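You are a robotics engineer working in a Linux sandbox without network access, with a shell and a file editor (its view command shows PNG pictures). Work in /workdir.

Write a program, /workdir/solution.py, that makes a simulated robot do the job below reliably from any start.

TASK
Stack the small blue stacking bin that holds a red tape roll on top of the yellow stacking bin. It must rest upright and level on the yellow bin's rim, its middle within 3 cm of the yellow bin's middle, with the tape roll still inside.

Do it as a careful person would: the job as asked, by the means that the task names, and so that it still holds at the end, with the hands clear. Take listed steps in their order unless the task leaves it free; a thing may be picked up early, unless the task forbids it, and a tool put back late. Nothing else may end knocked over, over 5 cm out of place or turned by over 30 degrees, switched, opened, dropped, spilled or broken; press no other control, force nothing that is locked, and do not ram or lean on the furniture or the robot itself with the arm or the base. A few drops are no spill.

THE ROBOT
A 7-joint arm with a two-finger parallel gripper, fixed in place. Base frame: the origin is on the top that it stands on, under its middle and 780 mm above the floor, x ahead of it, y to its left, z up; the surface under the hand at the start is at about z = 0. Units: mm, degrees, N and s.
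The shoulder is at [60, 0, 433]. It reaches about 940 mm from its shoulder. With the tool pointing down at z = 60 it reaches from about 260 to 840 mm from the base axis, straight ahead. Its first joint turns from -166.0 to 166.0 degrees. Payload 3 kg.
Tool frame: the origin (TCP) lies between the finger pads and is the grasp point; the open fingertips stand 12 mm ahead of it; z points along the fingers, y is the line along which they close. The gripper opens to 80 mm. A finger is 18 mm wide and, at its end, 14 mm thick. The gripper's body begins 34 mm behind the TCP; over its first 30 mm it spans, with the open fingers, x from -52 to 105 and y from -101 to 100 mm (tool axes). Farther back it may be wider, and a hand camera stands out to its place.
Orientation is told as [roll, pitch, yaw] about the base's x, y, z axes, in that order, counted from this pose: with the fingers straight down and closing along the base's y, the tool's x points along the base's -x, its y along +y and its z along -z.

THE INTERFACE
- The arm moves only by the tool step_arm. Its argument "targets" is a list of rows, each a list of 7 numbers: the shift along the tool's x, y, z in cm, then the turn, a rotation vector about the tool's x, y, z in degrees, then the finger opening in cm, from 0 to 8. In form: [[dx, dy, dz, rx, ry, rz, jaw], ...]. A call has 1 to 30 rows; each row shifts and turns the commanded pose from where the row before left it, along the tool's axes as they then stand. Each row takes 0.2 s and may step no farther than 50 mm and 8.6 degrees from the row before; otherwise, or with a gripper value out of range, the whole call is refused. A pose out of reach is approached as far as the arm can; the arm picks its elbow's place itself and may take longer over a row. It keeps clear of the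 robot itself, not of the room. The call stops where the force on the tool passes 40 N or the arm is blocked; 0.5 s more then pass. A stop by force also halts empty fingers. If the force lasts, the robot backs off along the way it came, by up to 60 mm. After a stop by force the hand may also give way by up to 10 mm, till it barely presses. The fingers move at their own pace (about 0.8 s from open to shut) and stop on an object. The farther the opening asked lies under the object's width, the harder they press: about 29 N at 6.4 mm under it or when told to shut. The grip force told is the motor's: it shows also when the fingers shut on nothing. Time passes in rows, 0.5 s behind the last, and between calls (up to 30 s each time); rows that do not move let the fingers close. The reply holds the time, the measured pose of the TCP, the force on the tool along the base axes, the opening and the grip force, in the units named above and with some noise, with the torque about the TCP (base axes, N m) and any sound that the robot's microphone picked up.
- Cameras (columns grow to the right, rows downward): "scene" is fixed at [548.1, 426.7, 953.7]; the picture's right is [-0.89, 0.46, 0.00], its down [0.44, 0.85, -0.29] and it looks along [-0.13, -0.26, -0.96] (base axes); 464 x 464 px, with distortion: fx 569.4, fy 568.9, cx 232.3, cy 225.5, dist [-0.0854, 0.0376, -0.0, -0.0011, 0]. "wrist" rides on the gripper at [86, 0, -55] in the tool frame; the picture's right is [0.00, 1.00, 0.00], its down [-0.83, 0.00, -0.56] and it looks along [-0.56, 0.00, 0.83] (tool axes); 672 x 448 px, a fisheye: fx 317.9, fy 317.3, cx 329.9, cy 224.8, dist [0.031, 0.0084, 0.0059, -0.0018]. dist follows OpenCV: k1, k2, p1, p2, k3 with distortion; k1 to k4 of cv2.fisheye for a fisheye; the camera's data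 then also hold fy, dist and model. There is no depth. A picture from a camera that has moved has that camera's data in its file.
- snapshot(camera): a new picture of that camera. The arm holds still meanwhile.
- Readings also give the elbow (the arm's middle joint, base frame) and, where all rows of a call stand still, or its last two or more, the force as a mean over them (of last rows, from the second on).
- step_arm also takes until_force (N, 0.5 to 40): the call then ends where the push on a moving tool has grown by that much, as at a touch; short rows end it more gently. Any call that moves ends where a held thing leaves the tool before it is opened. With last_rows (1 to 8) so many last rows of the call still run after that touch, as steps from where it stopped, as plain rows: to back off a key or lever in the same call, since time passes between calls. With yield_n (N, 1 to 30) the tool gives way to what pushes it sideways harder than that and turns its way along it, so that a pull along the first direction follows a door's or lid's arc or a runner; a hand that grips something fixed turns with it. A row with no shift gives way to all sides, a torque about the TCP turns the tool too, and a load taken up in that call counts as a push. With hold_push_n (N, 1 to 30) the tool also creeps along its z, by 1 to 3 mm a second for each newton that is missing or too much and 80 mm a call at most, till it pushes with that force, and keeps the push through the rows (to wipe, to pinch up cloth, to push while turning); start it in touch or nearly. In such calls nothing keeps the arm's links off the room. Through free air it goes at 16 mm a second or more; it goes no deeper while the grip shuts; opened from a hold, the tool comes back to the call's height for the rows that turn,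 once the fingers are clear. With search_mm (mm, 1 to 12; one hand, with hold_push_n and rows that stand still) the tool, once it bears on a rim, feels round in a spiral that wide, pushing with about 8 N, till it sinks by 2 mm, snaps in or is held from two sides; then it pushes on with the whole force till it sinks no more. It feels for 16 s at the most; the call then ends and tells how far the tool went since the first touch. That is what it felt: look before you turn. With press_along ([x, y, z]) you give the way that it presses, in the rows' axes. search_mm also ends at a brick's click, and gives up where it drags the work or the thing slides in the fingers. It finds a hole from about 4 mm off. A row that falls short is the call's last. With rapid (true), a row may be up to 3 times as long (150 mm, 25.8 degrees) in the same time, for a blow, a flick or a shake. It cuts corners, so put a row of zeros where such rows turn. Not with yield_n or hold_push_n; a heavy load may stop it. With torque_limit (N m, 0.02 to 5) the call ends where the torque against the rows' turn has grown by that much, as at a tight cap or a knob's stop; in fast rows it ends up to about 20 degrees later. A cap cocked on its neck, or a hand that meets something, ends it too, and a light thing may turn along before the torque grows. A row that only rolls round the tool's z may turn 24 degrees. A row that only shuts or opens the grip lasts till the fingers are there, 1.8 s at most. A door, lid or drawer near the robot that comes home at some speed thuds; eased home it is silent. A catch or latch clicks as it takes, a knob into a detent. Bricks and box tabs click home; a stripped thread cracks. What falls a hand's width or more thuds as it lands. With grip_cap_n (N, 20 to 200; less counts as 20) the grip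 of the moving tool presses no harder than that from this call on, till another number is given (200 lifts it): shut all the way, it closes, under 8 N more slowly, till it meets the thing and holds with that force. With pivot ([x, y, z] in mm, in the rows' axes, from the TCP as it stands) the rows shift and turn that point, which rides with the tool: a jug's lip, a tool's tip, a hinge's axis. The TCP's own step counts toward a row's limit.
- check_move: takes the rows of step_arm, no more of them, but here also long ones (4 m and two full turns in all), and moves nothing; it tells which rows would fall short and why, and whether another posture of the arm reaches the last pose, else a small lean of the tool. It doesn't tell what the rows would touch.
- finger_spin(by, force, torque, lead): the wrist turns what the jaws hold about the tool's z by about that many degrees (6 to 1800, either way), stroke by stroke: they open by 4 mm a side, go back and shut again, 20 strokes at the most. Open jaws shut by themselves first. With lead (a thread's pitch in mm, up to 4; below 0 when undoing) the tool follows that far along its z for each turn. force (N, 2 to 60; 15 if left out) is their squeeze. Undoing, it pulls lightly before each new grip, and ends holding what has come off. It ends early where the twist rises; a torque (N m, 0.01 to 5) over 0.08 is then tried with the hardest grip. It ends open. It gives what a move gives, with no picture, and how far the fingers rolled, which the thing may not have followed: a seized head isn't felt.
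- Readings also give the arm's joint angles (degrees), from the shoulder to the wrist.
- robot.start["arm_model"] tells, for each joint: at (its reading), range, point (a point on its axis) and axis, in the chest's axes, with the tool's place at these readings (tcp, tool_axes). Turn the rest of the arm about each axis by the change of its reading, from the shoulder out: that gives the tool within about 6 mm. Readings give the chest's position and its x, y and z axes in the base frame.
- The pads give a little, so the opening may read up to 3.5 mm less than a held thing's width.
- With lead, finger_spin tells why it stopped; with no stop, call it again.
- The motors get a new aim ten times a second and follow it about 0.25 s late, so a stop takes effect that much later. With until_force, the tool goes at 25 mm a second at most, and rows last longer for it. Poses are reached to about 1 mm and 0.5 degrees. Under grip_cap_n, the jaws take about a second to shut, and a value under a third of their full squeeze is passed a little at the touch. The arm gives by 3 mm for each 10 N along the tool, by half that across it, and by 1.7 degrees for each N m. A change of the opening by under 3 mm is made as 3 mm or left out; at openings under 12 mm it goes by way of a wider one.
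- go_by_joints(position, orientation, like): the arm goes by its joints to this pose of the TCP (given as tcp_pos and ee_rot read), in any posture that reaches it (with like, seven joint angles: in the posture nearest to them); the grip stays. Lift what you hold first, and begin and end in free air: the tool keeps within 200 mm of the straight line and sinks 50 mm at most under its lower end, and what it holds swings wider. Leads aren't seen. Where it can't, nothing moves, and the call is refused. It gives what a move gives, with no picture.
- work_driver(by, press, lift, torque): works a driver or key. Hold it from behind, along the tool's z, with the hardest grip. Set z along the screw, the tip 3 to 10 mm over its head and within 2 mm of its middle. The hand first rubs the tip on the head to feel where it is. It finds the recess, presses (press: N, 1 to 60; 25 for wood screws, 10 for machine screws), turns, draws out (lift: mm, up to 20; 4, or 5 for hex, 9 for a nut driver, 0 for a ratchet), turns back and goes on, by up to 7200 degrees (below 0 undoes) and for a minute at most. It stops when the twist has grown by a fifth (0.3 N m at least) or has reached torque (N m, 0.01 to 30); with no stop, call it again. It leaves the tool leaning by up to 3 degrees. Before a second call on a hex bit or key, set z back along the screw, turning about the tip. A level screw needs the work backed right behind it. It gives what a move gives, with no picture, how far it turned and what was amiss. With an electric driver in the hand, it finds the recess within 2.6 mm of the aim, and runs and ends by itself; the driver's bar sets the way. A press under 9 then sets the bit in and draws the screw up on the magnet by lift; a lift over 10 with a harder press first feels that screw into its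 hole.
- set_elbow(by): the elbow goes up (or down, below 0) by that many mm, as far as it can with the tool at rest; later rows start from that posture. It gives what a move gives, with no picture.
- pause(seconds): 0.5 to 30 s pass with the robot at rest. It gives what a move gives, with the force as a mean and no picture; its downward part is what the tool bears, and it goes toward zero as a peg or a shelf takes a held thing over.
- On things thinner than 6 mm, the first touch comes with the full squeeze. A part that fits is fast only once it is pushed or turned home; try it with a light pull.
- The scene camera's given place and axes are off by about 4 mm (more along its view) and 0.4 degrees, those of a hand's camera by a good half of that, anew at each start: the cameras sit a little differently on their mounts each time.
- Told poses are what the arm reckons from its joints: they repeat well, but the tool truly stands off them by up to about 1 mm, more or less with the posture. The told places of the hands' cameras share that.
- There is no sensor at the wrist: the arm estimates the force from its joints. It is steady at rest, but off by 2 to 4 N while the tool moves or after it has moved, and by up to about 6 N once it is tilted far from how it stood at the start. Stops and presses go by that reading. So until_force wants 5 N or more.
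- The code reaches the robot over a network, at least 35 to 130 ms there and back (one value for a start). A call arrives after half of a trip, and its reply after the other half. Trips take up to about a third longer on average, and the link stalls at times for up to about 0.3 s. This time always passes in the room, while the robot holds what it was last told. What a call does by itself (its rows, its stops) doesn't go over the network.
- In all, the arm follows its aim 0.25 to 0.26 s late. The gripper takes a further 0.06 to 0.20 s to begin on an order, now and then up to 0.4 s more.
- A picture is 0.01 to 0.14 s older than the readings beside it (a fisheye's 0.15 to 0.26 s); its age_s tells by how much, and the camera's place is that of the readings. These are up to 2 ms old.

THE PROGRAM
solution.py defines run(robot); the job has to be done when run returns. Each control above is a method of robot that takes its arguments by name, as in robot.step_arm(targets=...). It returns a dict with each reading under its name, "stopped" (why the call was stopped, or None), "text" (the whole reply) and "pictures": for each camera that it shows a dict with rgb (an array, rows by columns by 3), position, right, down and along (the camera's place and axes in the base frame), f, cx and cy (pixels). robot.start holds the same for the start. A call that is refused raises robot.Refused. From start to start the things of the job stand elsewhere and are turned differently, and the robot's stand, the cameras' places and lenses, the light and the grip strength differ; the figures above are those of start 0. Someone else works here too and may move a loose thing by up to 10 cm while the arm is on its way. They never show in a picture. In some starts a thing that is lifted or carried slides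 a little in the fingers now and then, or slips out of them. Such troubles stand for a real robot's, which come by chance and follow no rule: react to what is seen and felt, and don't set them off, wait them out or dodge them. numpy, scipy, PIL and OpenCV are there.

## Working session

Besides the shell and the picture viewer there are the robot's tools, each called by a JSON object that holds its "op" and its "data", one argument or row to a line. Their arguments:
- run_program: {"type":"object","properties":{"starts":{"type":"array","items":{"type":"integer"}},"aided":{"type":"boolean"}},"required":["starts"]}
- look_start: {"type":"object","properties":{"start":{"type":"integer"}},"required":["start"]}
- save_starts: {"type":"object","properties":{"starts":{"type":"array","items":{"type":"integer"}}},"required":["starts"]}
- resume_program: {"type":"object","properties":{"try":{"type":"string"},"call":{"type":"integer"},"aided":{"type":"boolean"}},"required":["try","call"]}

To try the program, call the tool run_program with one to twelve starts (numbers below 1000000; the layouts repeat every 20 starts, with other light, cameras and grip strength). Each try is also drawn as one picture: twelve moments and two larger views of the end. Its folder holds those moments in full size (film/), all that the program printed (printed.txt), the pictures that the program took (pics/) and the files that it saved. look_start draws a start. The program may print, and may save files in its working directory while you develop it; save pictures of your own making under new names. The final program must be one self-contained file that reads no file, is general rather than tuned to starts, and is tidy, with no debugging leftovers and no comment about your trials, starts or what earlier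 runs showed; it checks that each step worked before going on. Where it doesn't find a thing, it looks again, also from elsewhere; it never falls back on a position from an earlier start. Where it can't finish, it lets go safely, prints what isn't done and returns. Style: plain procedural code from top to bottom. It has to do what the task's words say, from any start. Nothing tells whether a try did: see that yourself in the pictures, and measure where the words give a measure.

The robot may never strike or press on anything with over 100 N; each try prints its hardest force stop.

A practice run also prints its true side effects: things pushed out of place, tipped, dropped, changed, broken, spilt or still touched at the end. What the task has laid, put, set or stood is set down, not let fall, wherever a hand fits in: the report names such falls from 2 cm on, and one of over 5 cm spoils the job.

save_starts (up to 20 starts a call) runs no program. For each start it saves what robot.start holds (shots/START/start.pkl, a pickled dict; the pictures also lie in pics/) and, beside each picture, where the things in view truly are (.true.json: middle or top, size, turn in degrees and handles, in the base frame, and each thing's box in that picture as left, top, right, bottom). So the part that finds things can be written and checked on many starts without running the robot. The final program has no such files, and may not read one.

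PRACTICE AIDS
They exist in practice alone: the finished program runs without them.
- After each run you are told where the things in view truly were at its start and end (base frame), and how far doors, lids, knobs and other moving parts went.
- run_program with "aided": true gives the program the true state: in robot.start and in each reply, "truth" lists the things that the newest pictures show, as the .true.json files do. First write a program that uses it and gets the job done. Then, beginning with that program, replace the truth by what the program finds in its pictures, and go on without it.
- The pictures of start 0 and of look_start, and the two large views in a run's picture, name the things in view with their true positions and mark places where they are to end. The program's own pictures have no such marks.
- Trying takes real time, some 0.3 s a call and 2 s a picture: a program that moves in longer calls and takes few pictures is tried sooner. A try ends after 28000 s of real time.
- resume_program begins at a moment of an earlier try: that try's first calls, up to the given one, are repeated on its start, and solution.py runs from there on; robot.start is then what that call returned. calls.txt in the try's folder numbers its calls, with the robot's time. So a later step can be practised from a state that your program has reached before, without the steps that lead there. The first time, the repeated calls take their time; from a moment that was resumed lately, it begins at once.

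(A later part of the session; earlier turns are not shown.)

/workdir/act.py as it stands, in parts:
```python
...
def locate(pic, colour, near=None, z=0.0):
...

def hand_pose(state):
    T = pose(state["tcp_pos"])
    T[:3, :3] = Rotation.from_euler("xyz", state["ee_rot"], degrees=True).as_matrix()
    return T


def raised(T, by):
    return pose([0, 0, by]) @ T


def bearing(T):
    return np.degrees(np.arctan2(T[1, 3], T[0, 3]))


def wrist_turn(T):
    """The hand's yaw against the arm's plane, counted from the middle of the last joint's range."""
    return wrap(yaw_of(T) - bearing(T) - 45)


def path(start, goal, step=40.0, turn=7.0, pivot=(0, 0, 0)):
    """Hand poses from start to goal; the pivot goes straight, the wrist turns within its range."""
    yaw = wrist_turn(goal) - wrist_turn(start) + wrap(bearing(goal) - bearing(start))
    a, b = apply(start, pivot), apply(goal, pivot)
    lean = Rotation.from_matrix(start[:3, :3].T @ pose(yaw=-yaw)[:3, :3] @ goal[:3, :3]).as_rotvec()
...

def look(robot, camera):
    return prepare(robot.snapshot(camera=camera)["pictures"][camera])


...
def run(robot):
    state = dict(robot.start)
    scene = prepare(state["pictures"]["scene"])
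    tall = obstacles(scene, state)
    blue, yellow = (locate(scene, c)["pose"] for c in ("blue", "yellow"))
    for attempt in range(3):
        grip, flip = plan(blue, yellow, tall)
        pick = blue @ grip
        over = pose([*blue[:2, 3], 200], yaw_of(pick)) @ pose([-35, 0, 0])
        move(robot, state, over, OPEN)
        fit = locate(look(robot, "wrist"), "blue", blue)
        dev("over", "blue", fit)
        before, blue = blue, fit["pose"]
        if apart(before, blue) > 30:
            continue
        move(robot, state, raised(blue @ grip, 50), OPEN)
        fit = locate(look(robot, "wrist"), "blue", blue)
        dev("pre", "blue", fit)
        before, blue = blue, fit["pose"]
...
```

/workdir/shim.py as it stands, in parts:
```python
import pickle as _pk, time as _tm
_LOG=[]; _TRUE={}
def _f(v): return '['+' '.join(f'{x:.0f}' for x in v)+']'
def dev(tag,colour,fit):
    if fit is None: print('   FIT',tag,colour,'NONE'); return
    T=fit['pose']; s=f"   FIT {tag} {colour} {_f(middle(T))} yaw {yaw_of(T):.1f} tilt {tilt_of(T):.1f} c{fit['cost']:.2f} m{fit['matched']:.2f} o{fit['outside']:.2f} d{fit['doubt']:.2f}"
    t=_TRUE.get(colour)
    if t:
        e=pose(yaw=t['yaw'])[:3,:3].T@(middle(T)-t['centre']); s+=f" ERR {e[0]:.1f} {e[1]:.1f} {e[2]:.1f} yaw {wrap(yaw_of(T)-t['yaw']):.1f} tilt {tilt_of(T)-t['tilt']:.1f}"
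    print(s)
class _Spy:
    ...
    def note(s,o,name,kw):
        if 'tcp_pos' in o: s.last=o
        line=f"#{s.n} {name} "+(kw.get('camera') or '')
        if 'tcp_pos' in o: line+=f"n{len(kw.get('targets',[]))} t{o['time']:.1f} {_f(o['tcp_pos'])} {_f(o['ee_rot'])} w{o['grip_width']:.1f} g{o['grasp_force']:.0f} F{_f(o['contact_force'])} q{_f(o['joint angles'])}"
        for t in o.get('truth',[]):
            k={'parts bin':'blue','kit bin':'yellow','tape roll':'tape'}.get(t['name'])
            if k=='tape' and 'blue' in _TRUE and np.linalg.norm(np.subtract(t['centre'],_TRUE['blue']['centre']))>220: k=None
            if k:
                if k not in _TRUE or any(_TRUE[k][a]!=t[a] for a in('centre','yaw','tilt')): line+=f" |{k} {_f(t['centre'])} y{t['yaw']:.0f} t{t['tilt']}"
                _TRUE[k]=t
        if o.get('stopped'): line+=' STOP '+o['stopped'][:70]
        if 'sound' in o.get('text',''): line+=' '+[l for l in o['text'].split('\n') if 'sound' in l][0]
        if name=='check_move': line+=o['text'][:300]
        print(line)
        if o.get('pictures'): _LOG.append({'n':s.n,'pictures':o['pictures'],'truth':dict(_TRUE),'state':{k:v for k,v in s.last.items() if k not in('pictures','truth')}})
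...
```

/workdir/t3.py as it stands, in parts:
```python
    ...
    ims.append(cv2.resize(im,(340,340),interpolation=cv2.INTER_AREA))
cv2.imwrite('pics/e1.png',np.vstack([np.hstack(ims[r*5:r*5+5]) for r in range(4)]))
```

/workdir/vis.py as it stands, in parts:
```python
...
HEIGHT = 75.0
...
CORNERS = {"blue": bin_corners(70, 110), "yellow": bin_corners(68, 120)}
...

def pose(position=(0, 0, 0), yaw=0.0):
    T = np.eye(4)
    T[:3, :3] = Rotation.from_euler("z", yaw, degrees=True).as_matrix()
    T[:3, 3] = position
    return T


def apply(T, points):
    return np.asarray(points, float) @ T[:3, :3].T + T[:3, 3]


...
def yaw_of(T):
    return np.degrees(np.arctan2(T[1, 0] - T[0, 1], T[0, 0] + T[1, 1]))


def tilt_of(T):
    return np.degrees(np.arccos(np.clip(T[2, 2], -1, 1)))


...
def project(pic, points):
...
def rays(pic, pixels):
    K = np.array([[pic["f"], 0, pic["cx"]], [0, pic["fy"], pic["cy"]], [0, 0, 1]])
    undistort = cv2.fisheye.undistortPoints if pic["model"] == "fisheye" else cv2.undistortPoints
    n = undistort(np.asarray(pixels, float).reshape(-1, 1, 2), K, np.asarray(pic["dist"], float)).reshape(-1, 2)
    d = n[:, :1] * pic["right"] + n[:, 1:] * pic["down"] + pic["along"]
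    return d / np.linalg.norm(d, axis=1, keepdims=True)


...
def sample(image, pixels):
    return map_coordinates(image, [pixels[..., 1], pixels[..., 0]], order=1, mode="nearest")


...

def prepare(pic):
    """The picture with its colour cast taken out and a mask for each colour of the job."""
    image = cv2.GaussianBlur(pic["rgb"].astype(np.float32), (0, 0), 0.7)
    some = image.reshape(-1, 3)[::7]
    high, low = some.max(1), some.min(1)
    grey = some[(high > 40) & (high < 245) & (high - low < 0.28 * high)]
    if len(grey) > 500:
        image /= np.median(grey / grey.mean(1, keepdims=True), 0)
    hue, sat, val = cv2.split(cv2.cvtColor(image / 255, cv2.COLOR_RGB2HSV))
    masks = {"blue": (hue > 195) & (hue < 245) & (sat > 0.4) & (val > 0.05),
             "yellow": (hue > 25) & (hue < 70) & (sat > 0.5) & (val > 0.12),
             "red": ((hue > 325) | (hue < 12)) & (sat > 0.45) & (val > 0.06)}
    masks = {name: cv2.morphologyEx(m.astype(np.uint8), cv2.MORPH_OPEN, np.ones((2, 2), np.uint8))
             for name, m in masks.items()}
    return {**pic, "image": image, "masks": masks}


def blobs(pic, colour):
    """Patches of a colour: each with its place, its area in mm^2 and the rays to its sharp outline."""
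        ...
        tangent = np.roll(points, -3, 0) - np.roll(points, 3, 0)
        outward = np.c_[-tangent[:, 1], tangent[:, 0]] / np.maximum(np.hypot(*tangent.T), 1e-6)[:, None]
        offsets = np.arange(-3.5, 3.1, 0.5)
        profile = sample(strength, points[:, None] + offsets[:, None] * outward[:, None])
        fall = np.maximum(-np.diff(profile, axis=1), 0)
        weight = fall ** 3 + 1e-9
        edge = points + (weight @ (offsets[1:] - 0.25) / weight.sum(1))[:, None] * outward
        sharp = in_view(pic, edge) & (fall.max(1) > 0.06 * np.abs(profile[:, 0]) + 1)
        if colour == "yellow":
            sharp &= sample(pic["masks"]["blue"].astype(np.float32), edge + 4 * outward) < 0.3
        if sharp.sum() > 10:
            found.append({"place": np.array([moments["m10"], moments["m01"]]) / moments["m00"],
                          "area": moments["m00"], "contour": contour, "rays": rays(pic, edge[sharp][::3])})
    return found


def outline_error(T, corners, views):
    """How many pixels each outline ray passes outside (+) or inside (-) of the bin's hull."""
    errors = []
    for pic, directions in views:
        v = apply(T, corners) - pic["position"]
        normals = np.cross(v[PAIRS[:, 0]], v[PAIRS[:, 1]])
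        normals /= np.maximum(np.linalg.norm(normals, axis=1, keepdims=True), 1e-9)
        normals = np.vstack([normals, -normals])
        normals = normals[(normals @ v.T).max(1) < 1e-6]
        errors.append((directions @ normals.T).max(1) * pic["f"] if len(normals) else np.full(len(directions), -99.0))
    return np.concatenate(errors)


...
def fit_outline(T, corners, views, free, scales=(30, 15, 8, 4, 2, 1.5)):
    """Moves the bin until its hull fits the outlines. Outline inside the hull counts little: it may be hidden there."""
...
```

{"op": "run_program", "data": {
  "starts": [0,1,2,3,4,5,6,7,8,9,10,11],
  "aided": true
}}

```text
start 0: the program crashed; ended at 6 s after 4 calls; force stops 0; side effects: none; picture: runs/005_start0/film.png
truly, at the start (base frame, mm): parts bin middle [370.0, 219.0, 38.0], turned 0.0 degrees; kit bin middle [616.0, 168.0, 38.0], turned 156.0 degrees; field coil middle [545.0, -204.0, 172.0], turned -1.0 degrees; field coil middle [591.0, -205.0, 172.0], turned -1.0 degrees; tape roll middle [370.0, 219.0, 14.0], turned 0.0 degrees; field coil middle [639.0, -205.0, 171.0], turned 0.0 degrees; field coil middle [545.0, -262.0, 172.0], turned 1.0 degrees; field coil middle [591.0, -262.0, 172.0], turned -2.0 degrees; field coil middle [686.0, -205.0, 172.0], turned 1.0 degrees
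truly, at the end (base frame, mm): parts bin middle [370.0, 219.0, 38.0], turned 0.0 degrees; kit bin middle [616.0, 168.0, 38.0], turned 156.0 degrees; tape roll middle [370.0, 219.0, 14.0], turned 0.0 degrees; tape roll middle [-20.0, 169.0, 10.0], turned 0.0 degrees; copper coil middle [-102.0, 352.0, 8.0], turned 4.0 degrees
#0 start n0 t0.0 [454 34 364] [0 0 0] w79.9 g0 F[0 0 0] q[3 -21 2 152 1 50 4] |blue [370 219 38] y0 t0 |yellow [616 168 38] y156 t0 |tape [370 219 14] y0 t0
plan 21 [-65.   0.] 89.99999999999999 180 gap 139 finger 183 reach 379-603 wrist 10 turn 8
#1 step_arm n13 t4.2 [376 181 200] [0 0 90] w40.1 g0 F[-1 -0 1] q[25 0 5 162 -0 18 -60]
#2 snapshot wrist
   FIT over blue [373 217 38] yaw -0.3 tilt 0.0 c0.16 m0.84 o0.00 d0.16 ERR 3.2 -1.7 -0.5 yaw -0.3 tilt 0.0
#3 step_arm n4 t5.8 [308 218 101] [0 -0 89] w40.1 g0 F[-1 -1 1] q[40 21 -1 163 -6 -5 -44]
#4 snapshot wrist
   FIT pre blue NONE
Traceback (most recent call last):
  File "solution.py", line 415, in run
    try: _run(_Spy(robot))
         ~~~~^^^^^^^^^^^^^
  File "solution.py", line 349, in run
    before, blue = blue, fit["pose"]
                         ~~~^^^^^^^^
TypeError: 'NoneType' object is not subscriptable

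start 1: the program ran to its end; ended at 9 s after 10 calls; force stops 0; side effects: none; picture: runs/005_start1/film.png
truly, at the start (base frame, mm): parts bin middle [628.0, 120.0, 38.0], turned 90.0 degrees; kit bin middle [688.0, 461.0, 38.0], turned -176.0 degrees; tape roll middle [628.0, 120.0, 14.0], turned 90.0 degrees; field coil middle [854.0, 295.0, 172.0], turned 89.0 degrees; field coil middle [855.0, 342.0, 172.0], turned 89.0 degrees; field coil middle [855.0, 389.0, 171.0], turned 90.0 degrees
truly, at the end (base frame, mm): parts bin middle [628.0, 120.0, 38.0], turned 90.0 degrees; kit bin middle [688.0, 461.0, 38.0], turned -176.0 degrees; tape roll middle [628.0, 120.0, 14.0], turned 90.0 degrees; field coil middle [854.0, 295.0, 172.0], turned 89.0 degrees; field coil middle [855.0, 342.0, 172.0], turned 89.0 degrees; field coil middle [912.0, 295.0, 172.0], turned 91.0 degrees; field coil middle [855.0, 389.0, 171.0], turned 90.0 degrees; field coil middle [911.0, 342.0, 172.0], turned 88.0 degrees; field coil middle [855.0, 436.0, 172.0], turned 91.0 degrees; field coil middle [855.0, 483.0, 172.0], turned 91.0 degrees; field coil middle [854.0, 530.0, 171.0], turned 92.0 degrees; coil tray middle [997.0, 412.0, 22.0], turned 90.0 degrees
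#0 start n0 t0.0 [516 218 300] [0 -0 0] w79.9 g0 F[0 0 0] q[25 4 1 135 -0 41 26] |blue [628 120 38] y90 t0 |yellow [688 461 38] y-176 t0 |tape [628 120 14] y90 t0
plan 126 [65.  0.] -89.99999999999999 0 gap 11 finger 99 reach 653-787 wrist 61 turn 74
#1 step_arm n4 t2.2 [592 118 200] [0 0 0] w40.1 g0 F[-0 1 1] q[16 21 -3 128 2 30 11]
#2 snapshot wrist
   FIT over blue [635 122 38] yaw 89.7 tilt 0.0 c0.02 m1.00 o0.00 d0.17 ERR 2.2 -7.5 -0.5 yaw -0.3 tilt 0.0
#3 step_arm n4 t3.8 [635 188 101] [-0 0 0] w40.1 g0 F[-1 0 1] q[20 42 -2 112 2 27 17]
#4 snapshot wrist
   FIT pre blue [602 131 38] yaw 98.5 tilt 0.0 c0.59 m0.56 o0.04 d0.37 ERR 11.4 26.1 -0.5 yaw 8.5 tilt 0.0
plan 120 [65.  0.] -89.99999999999999 0 gap 14 finger 90 reach 624-787 wrist 55 turn 67
#5 step_arm n4 t6.0 [567 126 200] [0 -0 8] w40.1 g0 F[-1 1 -0] q[14 19 -0 133 1 28 5]
#6 snapshot wrist
   FIT over blue [635 122 38] yaw 89.7 tilt 0.0 c0.07 m0.93 o0.00 d0.16 ERR 2.3 -7.2 -0.5 yaw -0.3 tilt 0.0
plan 130 [65.  0.] -89.99999999999999 0 gap 9 finger 95 reach 663-787 wrist 62 turn 74
#7 step_arm n2 t7.3 [601 123 200] [-0 0 -0] w40.1 g0 F[-1 -1 -1] q[15 23 -2 126 1 32 12]
#8 snapshot wrist
   FIT over blue [635 122 38] yaw 89.8 tilt 0.0 c0.02 m1.00 o0.00 d0.16 ERR 2.4 -7.1 -0.5 yaw -0.2 tilt 0.0
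#9 step_arm n4 t9.0 [636 188 102] [-0 0 -1] w40.1 g0 F[-1 -1 1] q[20 42 -1 112 2 27 18]
#10 snapshot wrist
   FIT pre blue [603 130 38] yaw 98.3 tilt 0.0 c0.59 m0.58 o0.04 d0.37 ERR 10.4 24.8 -0.5 yaw 8.3 tilt 0.0

start 2: the program crashed; ended at 4 s after 4 calls; force stops 0; side effects: none; picture: runs/005_start2/film.png
truly, at the start (base frame, mm): parts bin middle [445.0, 120.0, 38.0], turned 90.0 degrees; kit bin middle [518.0, 406.0, 38.0], turned 109.0 degrees; tape roll middle [445.0, 120.0, 14.0], turned 90.0 degrees
truly, at the end (base frame, mm): parts bin middle [445.0, 120.0, 38.0], turned 90.0 degrees; kit bin middle [518.0, 406.0, 38.0], turned 109.0 degrees; tape roll middle [445.0, 120.0, 14.0], turned 90.0 degrees; field coil middle [854.0, 295.0, 172.0], turned 89.0 degrees; field coil middle [855.0, 342.0, 172.0], turned 89.0 degrees
#0 start n0 t0.0 [341 276 288] [0 0 0] w80.1 g0 F[0 0 0] q[42 -12 3 156 1 36 44] |blue [445 120 38] y90 t0 |yellow [518 406 38] y109 t0 |tape [445 120 14] y90 t0
plan 0 [65.  0.] -89.99999999999999 0 gap 167 finger 64 reach 476-678 wrist 70 turn 2
#1 step_arm n5 t2.8 [404 118 200] [0 0 0] w39.9 g0 F[1 2 0] q[30 0 -11 163 0 17 19]
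#2 snapshot wrist
   FIT over blue [446 118 38] yaw 90.0 tilt 0.0 c0.06 m0.97 o0.00 d0.17 ERR -1.9 -1.1 -0.5 yaw -0.0 tilt 0.0
#3 step_arm n4 t4.3 [447 183 102] [-0 -0 -0] w39.9 g0 F[2 1 2] q[31 26 -3 147 10 7 18]
#4 snapshot wrist
   FIT pre blue NONE
Traceback (most recent call last):
  File "solution.py", line 415, in run
    try: _run(_Spy(robot))
         ~~~~^^^^^^^^^^^^^
  File "solution.py", line 349, in run
    before, blue = blue, fit["pose"]
                         ~~~^^^^^^^^
TypeError: 'NoneType' object is not subscriptable

start 3: the program crashed; ended at 8 s after 4 calls; force stops 0; side effects: none; picture: runs/005_start3/film.png
truly, at the start (base frame, mm): parts bin middle [541.0, 70.0, 38.0], turned 90.0 degrees; kit bin middle [449.0, 287.0, 38.0], turned 73.0 degrees; tape roll middle [541.0, 70.0, 14.0], turned 90.0 degrees; tape roll middle [591.0, -320.0, 10.0], turned 90.0 degrees
truly, at the end (base frame, mm): parts bin middle [541.0, 70.0, 38.0], turned 90.0 degrees; kit bin middle [449.0, 287.0, 38.0], turned 73.0 degrees; tape roll middle [541.0, 70.0, 14.0], turned 90.0 degrees; tape roll middle [591.0, -320.0, 10.0], turned 90.0 degrees; field coil middle [804.0, 245.0, 172.0], turned 89.0 degrees; field coil middle [805.0, 292.0, 172.0], turned 89.0 degrees; field coil middle [862.0, 245.0, 172.0], turned 91.0 degrees; lacing cord cone middle [800.0, -300.0, 68.0], turned 90.0 degrees; field coil middle [805.0, 339.0, 171.0], turned 90.0 degrees; field coil middle [861.0, 292.0, 172.0], turned 88.0 degrees
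#0 start n0 t0.0 [479 -80 284] [0 0 0] w80.0 g0 F[0 0 0] q[23 -7 -34 151 -7 36 -6] |blue [541 70 38] y90 t0 |yellow [449 287 38] y73 t0 |tape [541 70 14] y90 t0
plan 4 [-65.   0.] 89.99999999999999 0 gap 115 finger 128 reach 481-545 wrist 135 turn 44
#1 step_arm n26 t6.6 [574 64 200] [0 -0 180] w40.0 g0 F[-1 -1 2] q[18 18 -10 134 7 28 -178]
#2 snapshot wrist
   FIT over blue [545 74 38] yaw 89.8 tilt 0.0 c0.15 m0.85 o0.00 d0.18 ERR 3.9 -3.9 -0.5 yaw -0.2 tilt 0.0
#3 step_arm n3 t8.1 [544 9 102] [0 0 180] w40.0 g0 F[-0 1 1] q[10 30 -6 137 14 13 -189]
#4 snapshot wrist
   FIT pre blue NONE
Traceback (most recent call last):
  File "solution.py", line 415, in run
    try: _run(_Spy(robot))
         ~~~~^^^^^^^^^^^^^
  File "solution.py", line 349, in run
    before, blue = blue, fit["pose"]
                         ~~~^^^^^^^^
TypeError: 'NoneType' object is not subscriptable

start 4: the program crashed; ended at 5 s after 4 calls; force stops 0; side effects: none; picture: runs/005_start4/film.png
truly, at the start (base frame, mm): parts bin middle [470.0, 287.0, 38.0], turned 0.0 degrees; kit bin middle [718.0, 211.0, 38.0], turned 7.0 degrees; tape roll middle [80.0, 237.0, 10.0], turned 0.0 degrees; copper coil middle [-2.0, 352.0, 8.0], turned 4.0 degrees; copper coil middle [1.0, 452.0, 8.0], turned 0.0 degrees; tape roll middle [470.0, 287.0, 14.0], turned 0.0 degrees; copper coil middle [2.0, 551.0, 8.0], turned -3.0 degrees; tape roll middle [-50.0, 187.0, 10.0], turned 0.0 degrees; copper coil middle [1.0, 651.0, 8.0], turned -4.0 degrees
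truly, at the end (base frame, mm): parts bin middle [470.0, 287.0, 38.0], turned 0.0 degrees; kit bin middle [718.0, 211.0, 38.0], turned 7.0 degrees; tape roll middle [470.0, 287.0, 14.0], turned 0.0 degrees; tape roll middle [80.0, 237.0, 10.0], turned 0.0 degrees; copper coil middle [-2.0, 352.0, 8.0], turned 4.0 degrees; copper coil middle [1.0, 452.0, 8.0], turned 0.0 degrees
#0 start n0 t0.0 [223 364 269] [0 0 0] w80.0 g0 F[0 0 0] q[63 -8 3 156 1 32 65] |blue [470 287 38] y0 t0 |yellow [718 211 38] y7 t0 |tape [470 287 14] y0 t0
plan 2 [-65.   0.] 89.99999999999999 0 gap 1000 finger 179 reach 489-715 wrist 39 turn 25
#1 step_arm n13 t3.9 [462 249 201] [0 0 90] w40.0 g0 F[2 0 -0] q[41 13 -9 142 5 25 -62]
#2 snapshot wrist
   FIT over blue [470 283 38] yaw -0.4 tilt 0.0 c0.13 m0.90 o0.00 d0.19 ERR -0.3 -4.2 -0.5 yaw -0.4 tilt 0.0
#3 step_arm n3 t5.3 [405 284 102] [-0 0 90] w40.0 g0 F[1 -0 -1] q[46 28 -4 144 12 9 -59]
#4 snapshot wrist
   FIT pre blue NONE
Traceback (most recent call last):
  File "solution.py", line 415, in run
    try: _run(_Spy(robot))
         ~~~~^^^^^^^^^^^^^
  File "solution.py", line 349, in run
    before, blue = blue, fit["pose"]
                         ~~~^^^^^^^^
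TypeError: 'NoneType' object is not subscriptable

start 5: the program ran to its end; ended at 10 s after 10 calls; force stops 0; side effects: none; picture: runs/005_start5/film.png
truly, at the start (base frame, mm): parts bin middle [488.0, 233.0, 38.0], turned 135.0 degrees; kit bin middle [342.0, 394.0, 38.0], turned 37.0 degrees; tape roll middle [488.0, 233.0, 14.0], turned 135.0 degrees
truly, at the end (base frame, mm): parts bin middle [488.0, 233.0, 38.0], turned 135.0 degrees; kit bin middle [342.0, 394.0, 38.0], turned 37.0 degrees; tape roll middle [488.0, 233.0, 14.0], turned 135.0 degrees; tape roll middle [799.0, -7.0, 10.0], turned 135.0 degrees; field coil middle [576.0, 634.0, 172.0], turned 134.0 degrees
#0 start n0 t0.0 [313 318 358] [0 0 -0] w80.0 g0 F[0 0 0] q[49 -19 2 150 1 48 51] |blue [488 233 38] y135 t0 |yellow [342 394 38] y37 t0 |tape [488 233 14] y135 t0
plan 25 [-65.   0.] -89.99999999999999 180 gap 1000 finger 105 reach 528-578 wrist 40 turn 54
#1 step_arm n7 t2.9 [468 198 199] [0 0 46] w40.0 g0 F[-0 1 -1] q[38 11 -11 146 6 23 -24]
#2 snapshot wrist
   FIT over blue [489 232 38] yaw 134.7 tilt 0.0 c0.03 m1.00 o0.00 d0.14 ERR -0.9 0.0 -0.5 yaw -0.3 tilt 0.0
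#3 step_arm n3 t4.3 [535 185 103] [-0 0 44] w40.0 g0 F[0 -1 -2] q[30 32 -7 132 12 16 -32]
#4 snapshot wrist
   FIT pre blue [435 180 38] yaw 134.8 tilt 0.0 c0.02 m1.00 o0.00 d0.56 ERR -0.0 74.4 -0.5 yaw -0.2 tilt 0.0
plan 25 [-65.   0.] -89.99999999999999 180 gap 1000 finger 104 reach 500-578 wrist 40 turn 52
#5 step_arm n5 t6.6 [409 156 198] [-0 -0 45] w40.0 g0 F[1 0 -2] q[38 3 -13 160 2 17 -22]
#6 snapshot wrist
   FIT over blue [487 232 38] yaw 134.9 tilt 0.0 c0.22 m0.83 o0.00 d0.25 ERR -0.3 1.3 -0.5 yaw -0.1 tilt 0.0
plan 26 [-65.   0.] -89.99999999999999 180 gap 1000 finger 95 reach 528-578 wrist 40 turn 55
#7 step_arm n2 t8.2 [464 208 200] [-0 0 45] w40.0 g0 F[-1 1 -1] q[39 11 -11 146 4 23 -20]
#8 snapshot wrist
   FIT over blue [489 233 38] yaw 134.7 tilt 0.0 c0.02 m1.00 o0.00 d0.16 ERR -0.8 -0.3 -0.5 yaw -0.3 tilt 0.0
#9 step_arm n4 t9.8 [534 186 103] [0 0 45] w40.0 g0 F[-0 1 -0] q[31 32 -7 132 14 17 -33]
#10 snapshot wrist
   FIT pre blue [500 245 38] yaw 134.7 tilt 0.0 c0.01 m1.00 o0.00 d0.21 ERR -0.5 -16.9 -0.5 yaw -0.3 tilt 0.0

start 6: the program crashed; ended at 8 s after 4 calls; force stops 0; side effects: none; picture: runs/005_start6/film.png
truly, at the start (base frame, mm): parts bin middle [550.0, 163.0, 38.0], turned 90.0 degrees; kit bin middle [615.0, 346.0, 38.0], turned -86.0 degrees; tape roll middle [550.0, 163.0, 14.0], turned 90.0 degrees
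truly, at the end (base frame, mm): parts bin middle [550.0, 163.0, 38.0], turned 90.0 degrees; kit bin middle [615.0, 346.0, 38.0], turned -86.0 degrees; tape roll middle [550.0, 163.0, 14.0], turned 90.0 degrees; field coil middle [854.0, 245.0, 172.0], turned 89.0 degrees; tape roll middle [600.0, -227.0, 10.0], turned 90.0 degrees; field coil middle [855.0, 292.0, 172.0], turned 89.0 degrees; field coil middle [855.0, 339.0, 171.0], turned 90.0 degrees; field coil middle [855.0, 386.0, 172.0], turned 91.0 degrees
#0 start n0 t0.0 [333 352 266] [-0 0 0] w80.1 g0 F[0 0 0] q[52 -1 0 148 0 33 52] |blue [550 163 38] y90 t0 |yellow [615 346 38] y-86 t0 |tape [550 163 14] y90 t0
plan 20 [-65.   0.] 89.99999999999999 0 gap 84 finger 121 reach 529-734 wrist 125 turn 200
#1 step_arm n26 t6.7 [584 158 199] [0 0 180] w40.0 g0 F[-2 -0 1] q[12 22 4 128 -3 30 -161]
#2 snapshot wrist
   FIT over blue [552 162 38] yaw 89.9 tilt 0.0 c0.12 m0.93 o0.00 d0.17 ERR -1.1 -1.8 -0.5 yaw -0.1 tilt 0.0
#3 step_arm n3 t8.0 [551 97 101] [-0 0 180] w40.0 g0 F[-1 -1 1] q[9 32 2 134 -3 15 -166]
#4 snapshot wrist
   FIT pre blue NONE
Traceback (most recent call last):
  File "solution.py", line 415, in run
    try: _run(_Spy(robot))
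         ~~~~^^^^^^^^^^^^^
  File "solution.py", line 349, in run
    before, blue = blue, fit["pose"]
                         ~~~^^^^^^^^
TypeError: 'NoneType' object is not subscriptable

start 7: the program crashed; ended at 6 s after 4 calls; force stops 0; side effects: none; picture: runs/005_start7/film.png
truly, at the start (base frame, mm): parts bin middle [500.0, 235.0, 38.0], turned 90.0 degrees; kit bin middle [306.0, 483.0, 38.0], turned 78.0 degrees; tape roll middle [500.0, 235.0, 14.0], turned 90.0 degrees
truly, at the end (base frame, mm): parts bin middle [500.0, 235.0, 38.0], turned 90.0 degrees; kit bin middle [306.0, 483.0, 38.0], turned 78.0 degrees; tape roll middle [500.0, 235.0, 14.0], turned 90.0 degrees; field coil middle [804.0, 295.0, 172.0], turned 89.0 degrees; field coil middle [805.0, 341.0, 172.0], turned 89.0 degrees; field coil middle [805.0, 389.0, 171.0], turned 90.0 degrees; field coil middle [805.0, 436.0, 172.0], turned 91.0 degrees; field coil middle [805.0, 482.0, 172.0], turned 90.0 degrees; field coil middle [862.0, 295.0, 172.0], turned 91.0 degrees; field coil middle [862.0, 341.0, 172.0], turned 88.0 degrees; field coil middle [862.0, 388.0, 172.0], turned 91.0 degrees; field coil middle [804.0, 530.0, 171.0], turned 92.0 degrees; field coil middle [862.0, 436.0, 172.0], turned 91.0 degrees; field coil middle [862.0, 482.0, 172.0], turned 89.0 degrees; field coil middle [862.0, 530.0, 172.0], turned 91.0 degrees
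#0 start n0 t0.0 [286 396 278] [0 0 0] w80.1 g0 F[0 0 0] q[60 -1 1 145 0 36 60] |blue [500 235 38] y90 t0 |yellow [306 483 38] y78 t0 |tape [500 235 14] y90 t0
plan 4 [65.  0.] -89.99999999999999 0 gap 151 finger 86 reach 561-636 wrist 120 turn 41
#1 step_arm n7 t3.5 [464 239 200] [0 0 0] w40.0 g0 F[-1 -0 -0] q[41 13 -10 143 5 24 27]
#2 snapshot wrist
   FIT over blue [499 236 38] yaw 90.1 tilt 0.0 c0.05 m1.00 o0.00 d0.17 ERR 1.0 1.0 -0.5 yaw 0.1 tilt 0.0
#3 step_arm n4 t6.0 [500 300 102] [0 0 0] w40.0 g0 F[-2 1 1] q[40 34 -5 127 9 18 28]
#4 snapshot wrist
   FIT pre blue NONE
Traceback (most recent call last):
  File "solution.py", line 415, in run
    try: _run(_Spy(robot))
         ~~~~^^^^^^^^^^^^^
  File "solution.py", line 349, in run
    before, blue = blue, fit["pose"]
                         ~~~^^^^^^^^
TypeError: 'NoneType' object is not subscriptable

start 8: the program crashed; ended at 6 s after 4 calls; force stops 0; side effects: none; picture: runs/005_start8/film.png
truly, at the start (base frame, mm): parts bin middle [370.0, 243.0, 38.0], turned 0.0 degrees; kit bin middle [725.0, 228.0, 38.0], turned -94.0 degrees; tape roll middle [370.0, 243.0, 14.0], turned 0.0 degrees
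truly, at the end (base frame, mm): parts bin middle [370.0, 243.0, 38.0], turned 0.0 degrees; kit bin middle [725.0, 228.0, 38.0], turned -94.0 degrees; tape roll middle [370.0, 243.0, 14.0], turned 0.0 degrees; tape roll middle [-20.0, 193.0, 10.0], turned 0.0 degrees; copper coil middle [-102.0, 352.0, 8.0], turned 4.0 degrees
#0 start n0 t0.0 [513 178 314] [0 0 0] w80.0 g0 F[0 0 0] q[21 -0 0 138 0 42 21] |blue [370 243 38] y0 t0 |yellow [725 228 38] y-94 t0 |tape [370 243 14] y0 t0
plan 8 [-65.   0.] 89.99999999999999 0 gap 281 finger 240 reach 390-782 wrist 71 turn 77
#1 step_arm n13 t4.0 [370 209 200] [-0 0 90] w40.0 g0 F[-0 1 0] q[28 1 6 161 -1 18 -55]
#2 snapshot wrist
   FIT over blue [370 242 38] yaw -0.1 tilt 0.0 c0.16 m0.85 o0.00 d0.20 ERR 0.3 -1.2 -0.5 yaw -0.1 tilt 0.0
#3 step_arm n4 t5.6 [304 241 102] [0 0 90] w40.0 g0 F[-1 1 -0] q[43 22 -1 161 -12 -3 -37]
#4 snapshot wrist
   FIT pre blue NONE
Traceback (most recent call last):
  File "solution.py", line 415, in run
    try: _run(_Spy(robot))
         ~~~~^^^^^^^^^^^^^
  File "solution.py", line 349, in run
    before, blue = blue, fit["pose"]
                         ~~~^^^^^^^^
TypeError: 'NoneType' object is not subscriptable

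start 9: the program crashed; ended at 6 s after 4 calls; force stops 0; side effects: none; picture: runs/005_start9/film.png
truly, at the start (base frame, mm): parts bin middle [470.0, 292.0, 38.0], turned 0.0 degrees; kit bin middle [844.0, 60.0, 38.0], turned 154.0 degrees; tape roll middle [470.0, 292.0, 14.0], turned 0.0 degrees; tape roll middle [80.0, 242.0, 10.0], turned 0.0 degrees; copper coil middle [-2.0, 352.0, 8.0], turned 4.0 degrees
truly, at the end (base frame, mm): parts bin middle [470.0, 292.0, 38.0], turned 0.0 degrees; kit bin middle [844.0, 60.0, 38.0], turned 154.0 degrees; tape roll middle [470.0, 292.0, 14.0], turned 0.0 degrees; tape roll middle [80.0, 242.0, 10.0], turned 0.0 degrees; copper coil middle [-2.0, 352.0, 8.0], turned 4.0 degrees; copper coil middle [1.0, 452.0, 8.0], turned 0.0 degrees
#0 start n0 t0.0 [336 264 274] [0 0 0] w80.0 g0 F[0 0 0] q[42 -12 2 159 1 33 43] |blue [470 292 38] y0 t0 |yellow [844 60 38] y154 t0 |tape [470 292 14] y0 t0
plan 51 [-65.   0.] 89.99999999999999 180 gap 66 finger 374 reach 506-813 wrist 17 turn 3
#1 step_arm n13 t3.9 [476 260 200] [-0 0 90] w40.0 g0 F[-2 1 0] q[32 15 -0 139 -0 26 -58]
#2 snapshot wrist
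   FIT over blue [473 289 38] yaw -0.6 tilt 0.0 c0.12 m0.91 o0.00 d0.15 ERR 2.6 -3.2 -0.5 yaw -0.6 tilt 0.0
#3 step_arm n4 t5.6 [408 290 102] [0 0 89] w40.0 g0 F[-0 -0 1] q[40 28 -0 143 0 10 -50]
#4 snapshot wrist
   FIT pre blue NONE
Traceback (most recent call last):
  File "solution.py", line 415, in run
    try: _run(_Spy(robot))
         ~~~~^^^^^^^^^^^^^
  File "solution.py", line 349, in run
    before, blue = blue, fit["pose"]
                         ~~~^^^^^^^^
TypeError: 'NoneType' object is not subscriptable

start 10: the program crashed; ended at 8 s after 4 calls; force stops 0; side effects: none; picture: runs/005_start10/film.png
truly, at the start (base frame, mm): parts bin middle [500.0, 236.0, 38.0], turned 90.0 degrees; kit bin middle [525.0, 444.0, 38.0], turned -126.0 degrees
truly, at the end (base frame, mm): parts bin middle [500.0, 236.0, 38.0], turned 90.0 degrees; kit bin middle [525.0, 444.0, 38.0], turned -126.0 degrees; tape roll middle [500.0, 236.0, 14.0], turned 90.0 degrees; field coil middle [804.0, 295.0, 172.0], turned 89.0 degrees; tape roll middle [550.0, -154.0, 10.0], turned 90.0 degrees; field coil middle [805.0, 342.0, 172.0], turned 89.0 degrees; field coil middle [805.0, 389.0, 171.0], turned 90.0 degrees; field coil middle [805.0, 436.0, 172.0], turned 91.0 degrees; field coil middle [862.0, 389.0, 172.0], turned 91.0 degrees; field coil middle [805.0, 482.0, 172.0], turned 91.0 degrees
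#0 start n0 t0.0 [168 499 318] [0 0 0] w79.9 g0 F[0 0 0] q[77 3 1 134 -0 44 78] |blue [500 236 38] y90 t0 |yellow [525 444 38] y-126 t0
plan 24 [-65.   0.] 89.99999999999999 0 gap 111 finger 119 reach 499-749 wrist 125 turn 238
#1 step_arm n26 t6.6 [531 234 200] [0 0 180] w40.0 g0 F[-2 2 0] q[33 19 -6 132 4 29 -156] |tape [500 236 14] y90 t0
#2 snapshot wrist
   FIT over blue [501 233 38] yaw 89.3 tilt 0.0 c0.11 m0.96 o0.00 d0.15 ERR -2.8 -1.3 -0.5 yaw -0.7 tilt 0.0
#3 step_arm n4 t8.3 [500 168 102] [-0 -0 179] w40.0 g0 F[0 -1 2] q[26 29 -3 139 9 12 -165]
#4 snapshot wrist
   FIT pre blue NONE
Traceback (most recent call last):
  File "solution.py", line 415, in run
    try: _run(_Spy(robot))
         ~~~~^^^^^^^^^^^^^
  File "solution.py", line 349, in run
    before, blue = blue, fit["pose"]
                         ~~~^^^^^^^^
TypeError: 'NoneType' object is not subscriptable

start 11: the program ran to its end; ended at 10 s after 10 calls; force stops 0; side effects: none; picture: runs/005_start11/film.png
truly, at the start (base frame, mm): parts bin middle [543.0, 120.0, 38.0], turned 90.0 degrees; kit bin middle [434.0, 407.0, 38.0], turned 172.0 degrees; tape roll middle [543.0, 120.0, 14.0], turned 90.0 degrees; field coil middle [804.0, 295.0, 172.0], turned 89.0 degrees; field coil middle [805.0, 341.0, 172.0], turned 89.0 degrees
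truly, at the end (base frame, mm): parts bin middle [543.0, 120.0, 38.0], turned 90.0 degrees; kit bin middle [434.0, 407.0, 38.0], turned 172.0 degrees; tape roll middle [543.0, 120.0, 14.0], turned 90.0 degrees; tape roll middle [593.0, -270.0, 10.0], turned 90.0 degrees; field coil middle [804.0, 295.0, 172.0], turned 89.0 degrees; field coil middle [805.0, 341.0, 172.0], turned 89.0 degrees; field coil middle [862.0, 295.0, 172.0], turned 91.0 degrees; lacing cord cone middle [800.0, -250.0, 68.0], turned 90.0 degrees; field coil middle [805.0, 389.0, 171.0], turned 90.0 degrees; field coil middle [862.0, 341.0, 172.0], turned 88.0 degrees; field coil middle [918.0, 295.0, 172.0], turned 90.0 degrees
#0 start n0 t0.0 [456 243 329] [0 0 0] w80.1 g0 F[0 0 0] q[28 -6 3 142 0 44 31] |blue [543 120 38] y90 t0 |yellow [434 407 38] y172 t0 |tape [543 120 14] y90 t0
plan 5 [-65.   0.] -89.99999999999999 0 gap 224 finger 176 reach 542-639 wrist 51 turn 49
#1 step_arm n5 t2.7 [511 119 200] [0 0 0] w40.0 g0 F[-2 0 1] q[19 12 -4 144 2 24 13]
#2 snapshot wrist
   FIT over blue [541 121 38] yaw 90.1 tilt 0.0 c0.01 m1.00 o0.00 d0.17 ERR 1.4 1.7 -0.5 yaw 0.1 tilt 0.0
#3 step_arm n4 t4.3 [542 57 101] [0 0 0] w40.0 g0 F[1 -0 1] q[10 30 -2 137 5 13 3]
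#4 snapshot wrist
   FIT pre blue [467 121 38] yaw 89.9 tilt 0.0 c0.01 m1.00 o0.00 d0.55 ERR 0.8 76.1 -0.5 yaw -0.1 tilt 0.0
plan 5 [-65.   0.] -89.99999999999999 0 gap 235 finger 169 reach 470-639 wrist 52 turn 51
#5 step_arm n5 t6.7 [431 120 200] [-0 -0 0] w40.0 g0 F[-2 3 -1] q[22 3 -4 158 0 19 18]
#6 snapshot wrist
   FIT over blue [540 122 38] yaw 90.0 tilt 0.0 c0.17 m0.87 o0.00 d0.27 ERR 1.9 2.9 -0.5 yaw 0.0 tilt 0.0
plan 5 [-65.   0.] -89.99999999999999 0 gap 227 finger 172 reach 538-639 wrist 51 turn 50
#7 step_arm n2 t8.3 [506 122 200] [0 0 0] w40.0 g0 F[-1 -1 1] q[20 12 -4 145 2 24 14]
#8 snapshot wrist
   FIT over blue [540 122 38] yaw 90.0 tilt 0.0 c0.03 m1.00 o0.00 d0.16 ERR 1.6 2.7 -0.5 yaw -0.0 tilt 0.0
#9 step_arm n4 t9.9 [540 57 102] [0 0 0] w40.0 g0 F[-0 -1 -1] q[10 30 -2 137 5 13 3]
#10 snapshot wrist
   FIT pre blue [557 120 38] yaw 90.0 tilt 0.0 c0.01 m1.00 o0.00 d0.27 ERR -0.1 -14.1 -0.5 yaw -0.0 tilt 0.0
```

```bash
cd /workdir; cat > ov.py <<'E'
import sys,pickle
exec(open('vis.py').read())
def draw(e,cam=None):
    cam=cam or list(e['pictures'])[-1]
    p=prepare(e['pictures'][cam]); im=p['rgb'][...,::-1].copy()
    for c in ('blue','yellow'):
        for b in blobs(p,c):
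            for u in project(p,p['position']+b['rays']*100): cv2.circle(im,(int(round(u[0])),int(round(u[1]))),1,(0,255,0) if c=='blue' else (255,0,255),-1)
    cv2.putText(im,str(e['n']),(5,20),0,.7,(0,0,255),2)
    return cv2.resize(im,(504,336)) if cam=='wrist' else cv2.copyMakeBorder(cv2.resize(im,(336,336)),0,0,84,84,0)
def sheet(ims,name='pics/e1.png',w=3):
    ims=ims+[ims[0]*0]*(-len(ims)%w)
    cv2.imwrite(name,np.vstack([np.hstack(ims[i:i+w]) for i in range(0,len(ims),w)]))
if __name__=='__main__':
    ims=[]
    for a in sys.argv[1:]:
        d,_,ns=a.partition(':'); L=pickle.load(open(f'runs/{d}/log.pkl','rb'))
        ims+=[draw(e) for e in L if not ns or str(e['n']) in ns.split(',')]
    sheet(ims)
E
python3 ov.py 005_start0:2,4 005_start1:2,4 005_start5:2,4
```

```text
(no output)
```

View /workdir/pics/e1.png

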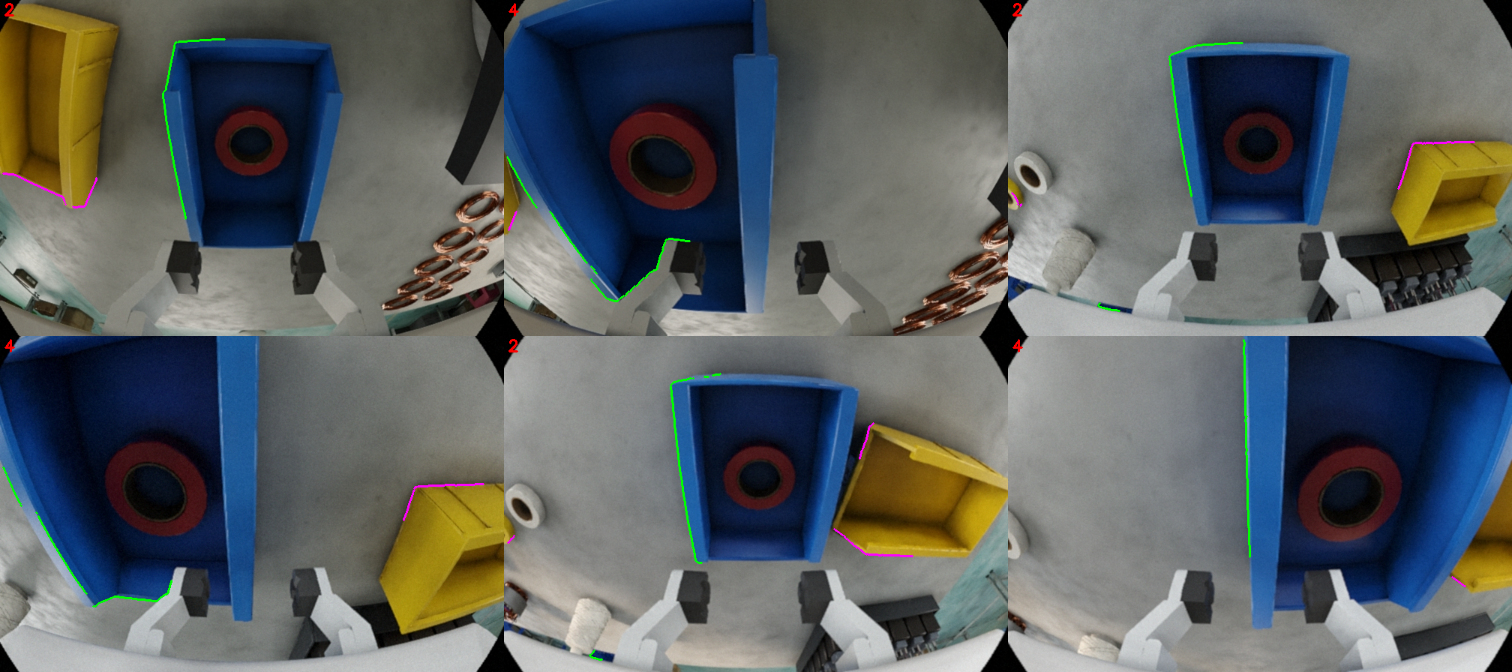

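```bash
cd /workdir; python3 - <<'E'
s=open('vis.py').read()
s=s.replace("np.asarray(pixels, float).reshape(-1, 1, 2)","np.ascontiguousarray(pixels, float).reshape(-1, 1, 2)")
s=s.replace('''def prepare(pic):
    """The picture with its colour cast taken out and a mask for each colour of the job."""
''','''def hand_pose(state):
    """The hand's frame: origin at the TCP, z up the fingers, y along the jaws, the camera towards -x."""
    T = pose(state["tcp_pos"])
    T[:3, :3] = Rotation.from_euler("xyz", state["ee_rot"], degrees=True).as_matrix()
    return T


def gripper_mask(pic, state):
    """The pixels that the fingers and the gripper's body cover, with a margin."""
    mask = np.zeros(pic["rgb"].shape[:2], np.uint8)
    half = state["grip_width"] / 2
    parts = [[(x, side * (half + y), z) for x in (-13, 13) for y, z in ((-4, -16), (18, -16), (44, 22), (44, 45), (-4, 45))]
             for side in (-1, 1)]
    parts += [[(x, y + dy, 31) for x in (-22, 300) for dy in (0, 20)] for y in range(-110, 110, 20)]
    for part in parts:
        pixels = project(pic, apply(hand_pose(state), part)).astype(np.int32)
        cv2.fillConvexPoly(mask, cv2.convexHull(pixels), 1)
    return mask


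def prepare(pic, state):
    """The picture with its colour cast taken out and a mask for each colour of the job."""
''')
s=s.replace('''    return {**pic, "image": image''','''    masks["gripper"] = gripper_mask(pic, state)
    return {**pic, "image": image''')
s=s.replace('''        if colour == "yellow":
            sharp''','''        sharp &= sample(pic["masks"]["gripper"].astype(np.float32), edge) < 0.3
        if colour == "yellow":
            sharp''')
open('vis.py','w').write(s)
s=open('act.py').read()
a=s.index('def hand_pose'); b=s.index('def raised')
s=s[:a]+s[b:]
s=s.replace('look(robot, "','look(robot, state, "').replace('def look(robot, camera)','def look(robot, state, camera)').replace('["pictures"][camera])','["pictures"][camera], state)').replace('["pictures"]["scene"])','["pictures"]["scene"], state)')
open('act.py','w').write(s)
s=open('ov.py').read()
s=s.replace("prepare(e['pictures'][cam]); im=p['rgb'][...,::-1].copy()","prepare(e['pictures'][cam],e['state']); im=p['rgb'][...,::-1].copy(); cv2.drawContours(im,cv2.findContours(p['masks']['gripper'],0,1)[0],-1,(0,0,255),1)")
open('ov.py','w').write(s)
s=open('shim.py').read()
s=s.replace("_LOG=[];","_OUT=open('dev.txt','w')\ndef _p(*a): print(*a,file=_OUT,flush=True)\n_LOG=[];").replace("print(s)","_p(s)").replace("print(line)","_p(line)").replace("print('   FIT'","_p('   FIT'")
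open('shim.py','w').write(s)
E
python3 ov.py 005_start0:2,4 005_start1:2,4 005_start5:2,4
cat > t4.py <<'E'
exec(open('vis.py').read()); exec(open('act.py').read())
import pickle
for i in range(12):
    L=pickle.load(open(f'runs/005_start{i}/log.pkl','rb')); line=f'{i}'
    for e in L[1:3]:
        t=e['truth']['blue']; T=pose([*t['centre'][:2],0],t['yaw']); p=prepare(e['pictures']['wrist'],e['state'])
        f=locate(p,'blue',T@pose([5,5,0],1)); E=np.linalg.inv(T)@f['pose']
        line+=f" | {E[0,3]:5.1f} {E[1,3]:5.1f} {yaw_of(E):5.1f} c{f['cost']:.2f} m{f['matched']:.2f} o{f['outside']:.2f} d{f['doubt']:.2f}"
        f6=fit_outline(f['pose'],CORNERS['blue'],[(p,max(blobs(p,'blue'),key=lambda b:len(b['rays']))['rays'])],list(range(6)),(4,2,1.5)); E=np.linalg.inv(T)@f6['pose']
        line+=f" 6: {E[0,3]:5.1f} {E[1,3]:5.1f} {E[2,3]:5.1f} t{tilt_of(E):.1f} d{f6['doubt']:.1f}"
    print(line)
E
python3 t4.py
```

```text
Traceback (most recent call last):
  File "/workdir/t4.py", line 7, in <module>
    f=locate(p,'blue',T@pose([5,5,0],1)); E=np.linalg.inv(T)@f['pose']
                                                             ~^^^^^^^^
TypeError: 'NoneType' object is not subscriptable
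```

View /workdir/pics/e1.png

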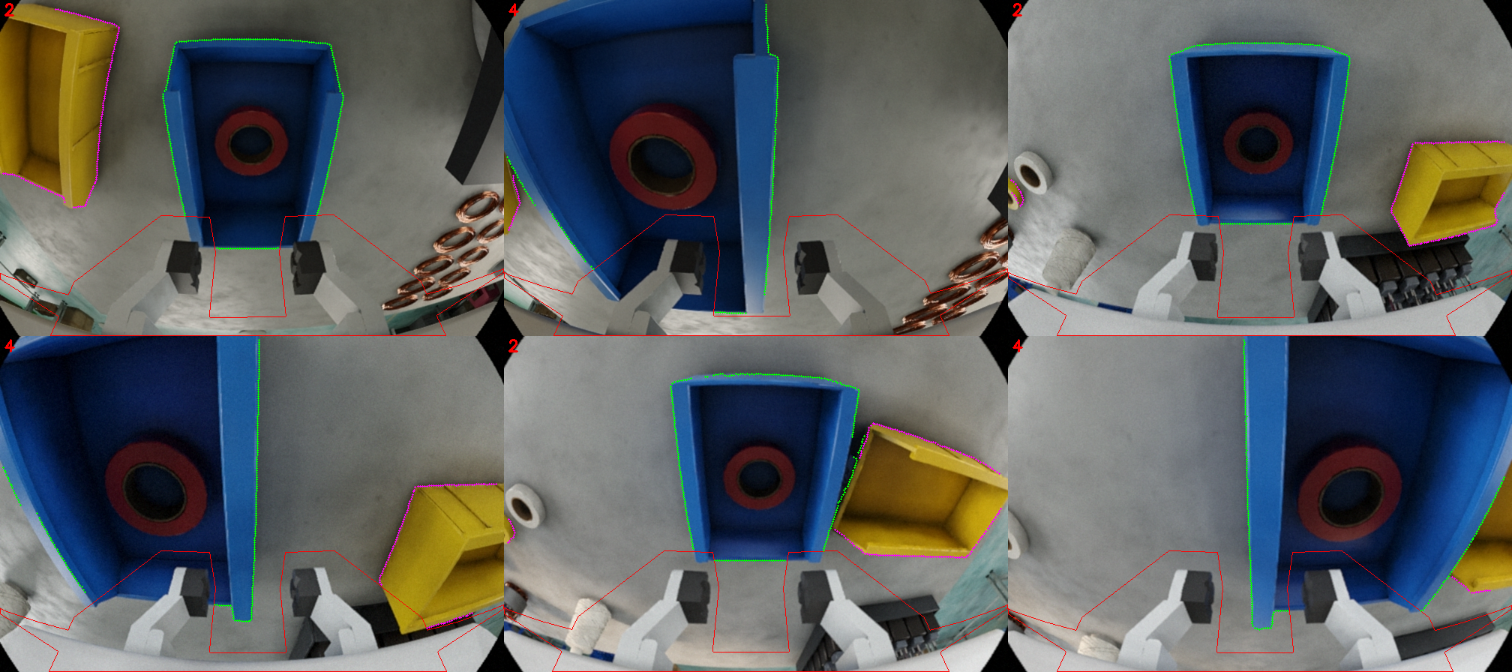

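```bash
cd /workdir; python3 - <<'E'
s=open('vis.py').read()
s=s.replace("for x in (-13, 13) for y, z in ((-4, -16), (18, -16), (44, 22), (44, 45), (-4, 45))","for x in (-9, 13) for y, z in ((-4, -12), (16, -12), (42, 22), (42, 45), (-4, 45))")
s=s.replace('''        errors.append((directions @ normals.T).max(1) * pic["f"] if''','''        unit = min(pic["f"], 0.9 * np.linalg.norm(apply(T, [0, 0, HEIGHT]) - pic["position"]))
        errors.append((directions @ normals.T).max(1) * unit if''')
s=s.replace("How many pixels each","How far (in pixels, from close by in about mm) each")
open('vis.py','w').write(s)
E
python3 t4.py
```

```text
0 |   1.0  -1.8  -0.2 c0.44 m0.88 o0.00 d0.25 6:   1.1  -1.6   5.4 t0.7 d1.2 |  -0.7   9.3  -0.1 c0.26 m0.88 o0.00 d0.93 6:  -2.4   3.8   5.0 t3.3 d1.9
1 |   1.2  -7.2   0.1 c0.36 m0.83 o0.00 d0.27 6:   0.7  -7.2  -6.0 t0.7 d0.8 |   1.1   5.3  -0.3 c0.30 m0.67 o0.00 d0.97 6:   5.6  -6.4  -5.1 t6.2 d3.2
2 |  -1.6  -0.7   0.0 c0.11 m1.00 o0.00 d0.19 6:  -1.7  -0.5  -0.2 t0.8 d0.9 |  -1.0  -3.1  -0.1 c0.21 m0.77 o0.00 d1.11 6:   2.4  -7.3  -0.6 t5.8 d4.8
3 |   2.6  -3.8  -0.2 c0.19 m1.00 o0.00 d0.21 6:   2.6  -3.7   2.8 t0.4 d1.2 |   1.6   3.9  -0.4 c0.24 m0.96 o0.00 d0.86 6:   3.7   5.6   1.3 t1.7 d1.3
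4 |  -0.4  -4.3  -0.3 c0.06 m1.00 o0.00 d0.21 6:  -0.1  -4.1  -0.0 t0.4 d1.2 |  -1.4  -1.4   0.2 c0.20 m0.79 o0.00 d0.41 6:  -7.3  -3.0   4.1 t6.8 d1.2Traceback (most recent call last):
  File "/workdir/t4.py", line 7, in <module>
    f=locate(p,'blue',T@pose([5,5,0],1)); E=np.linalg.inv(T)@f['pose']
                                                             ~^^^^^^^^
TypeError: 'NoneType' object is not subscriptable
```

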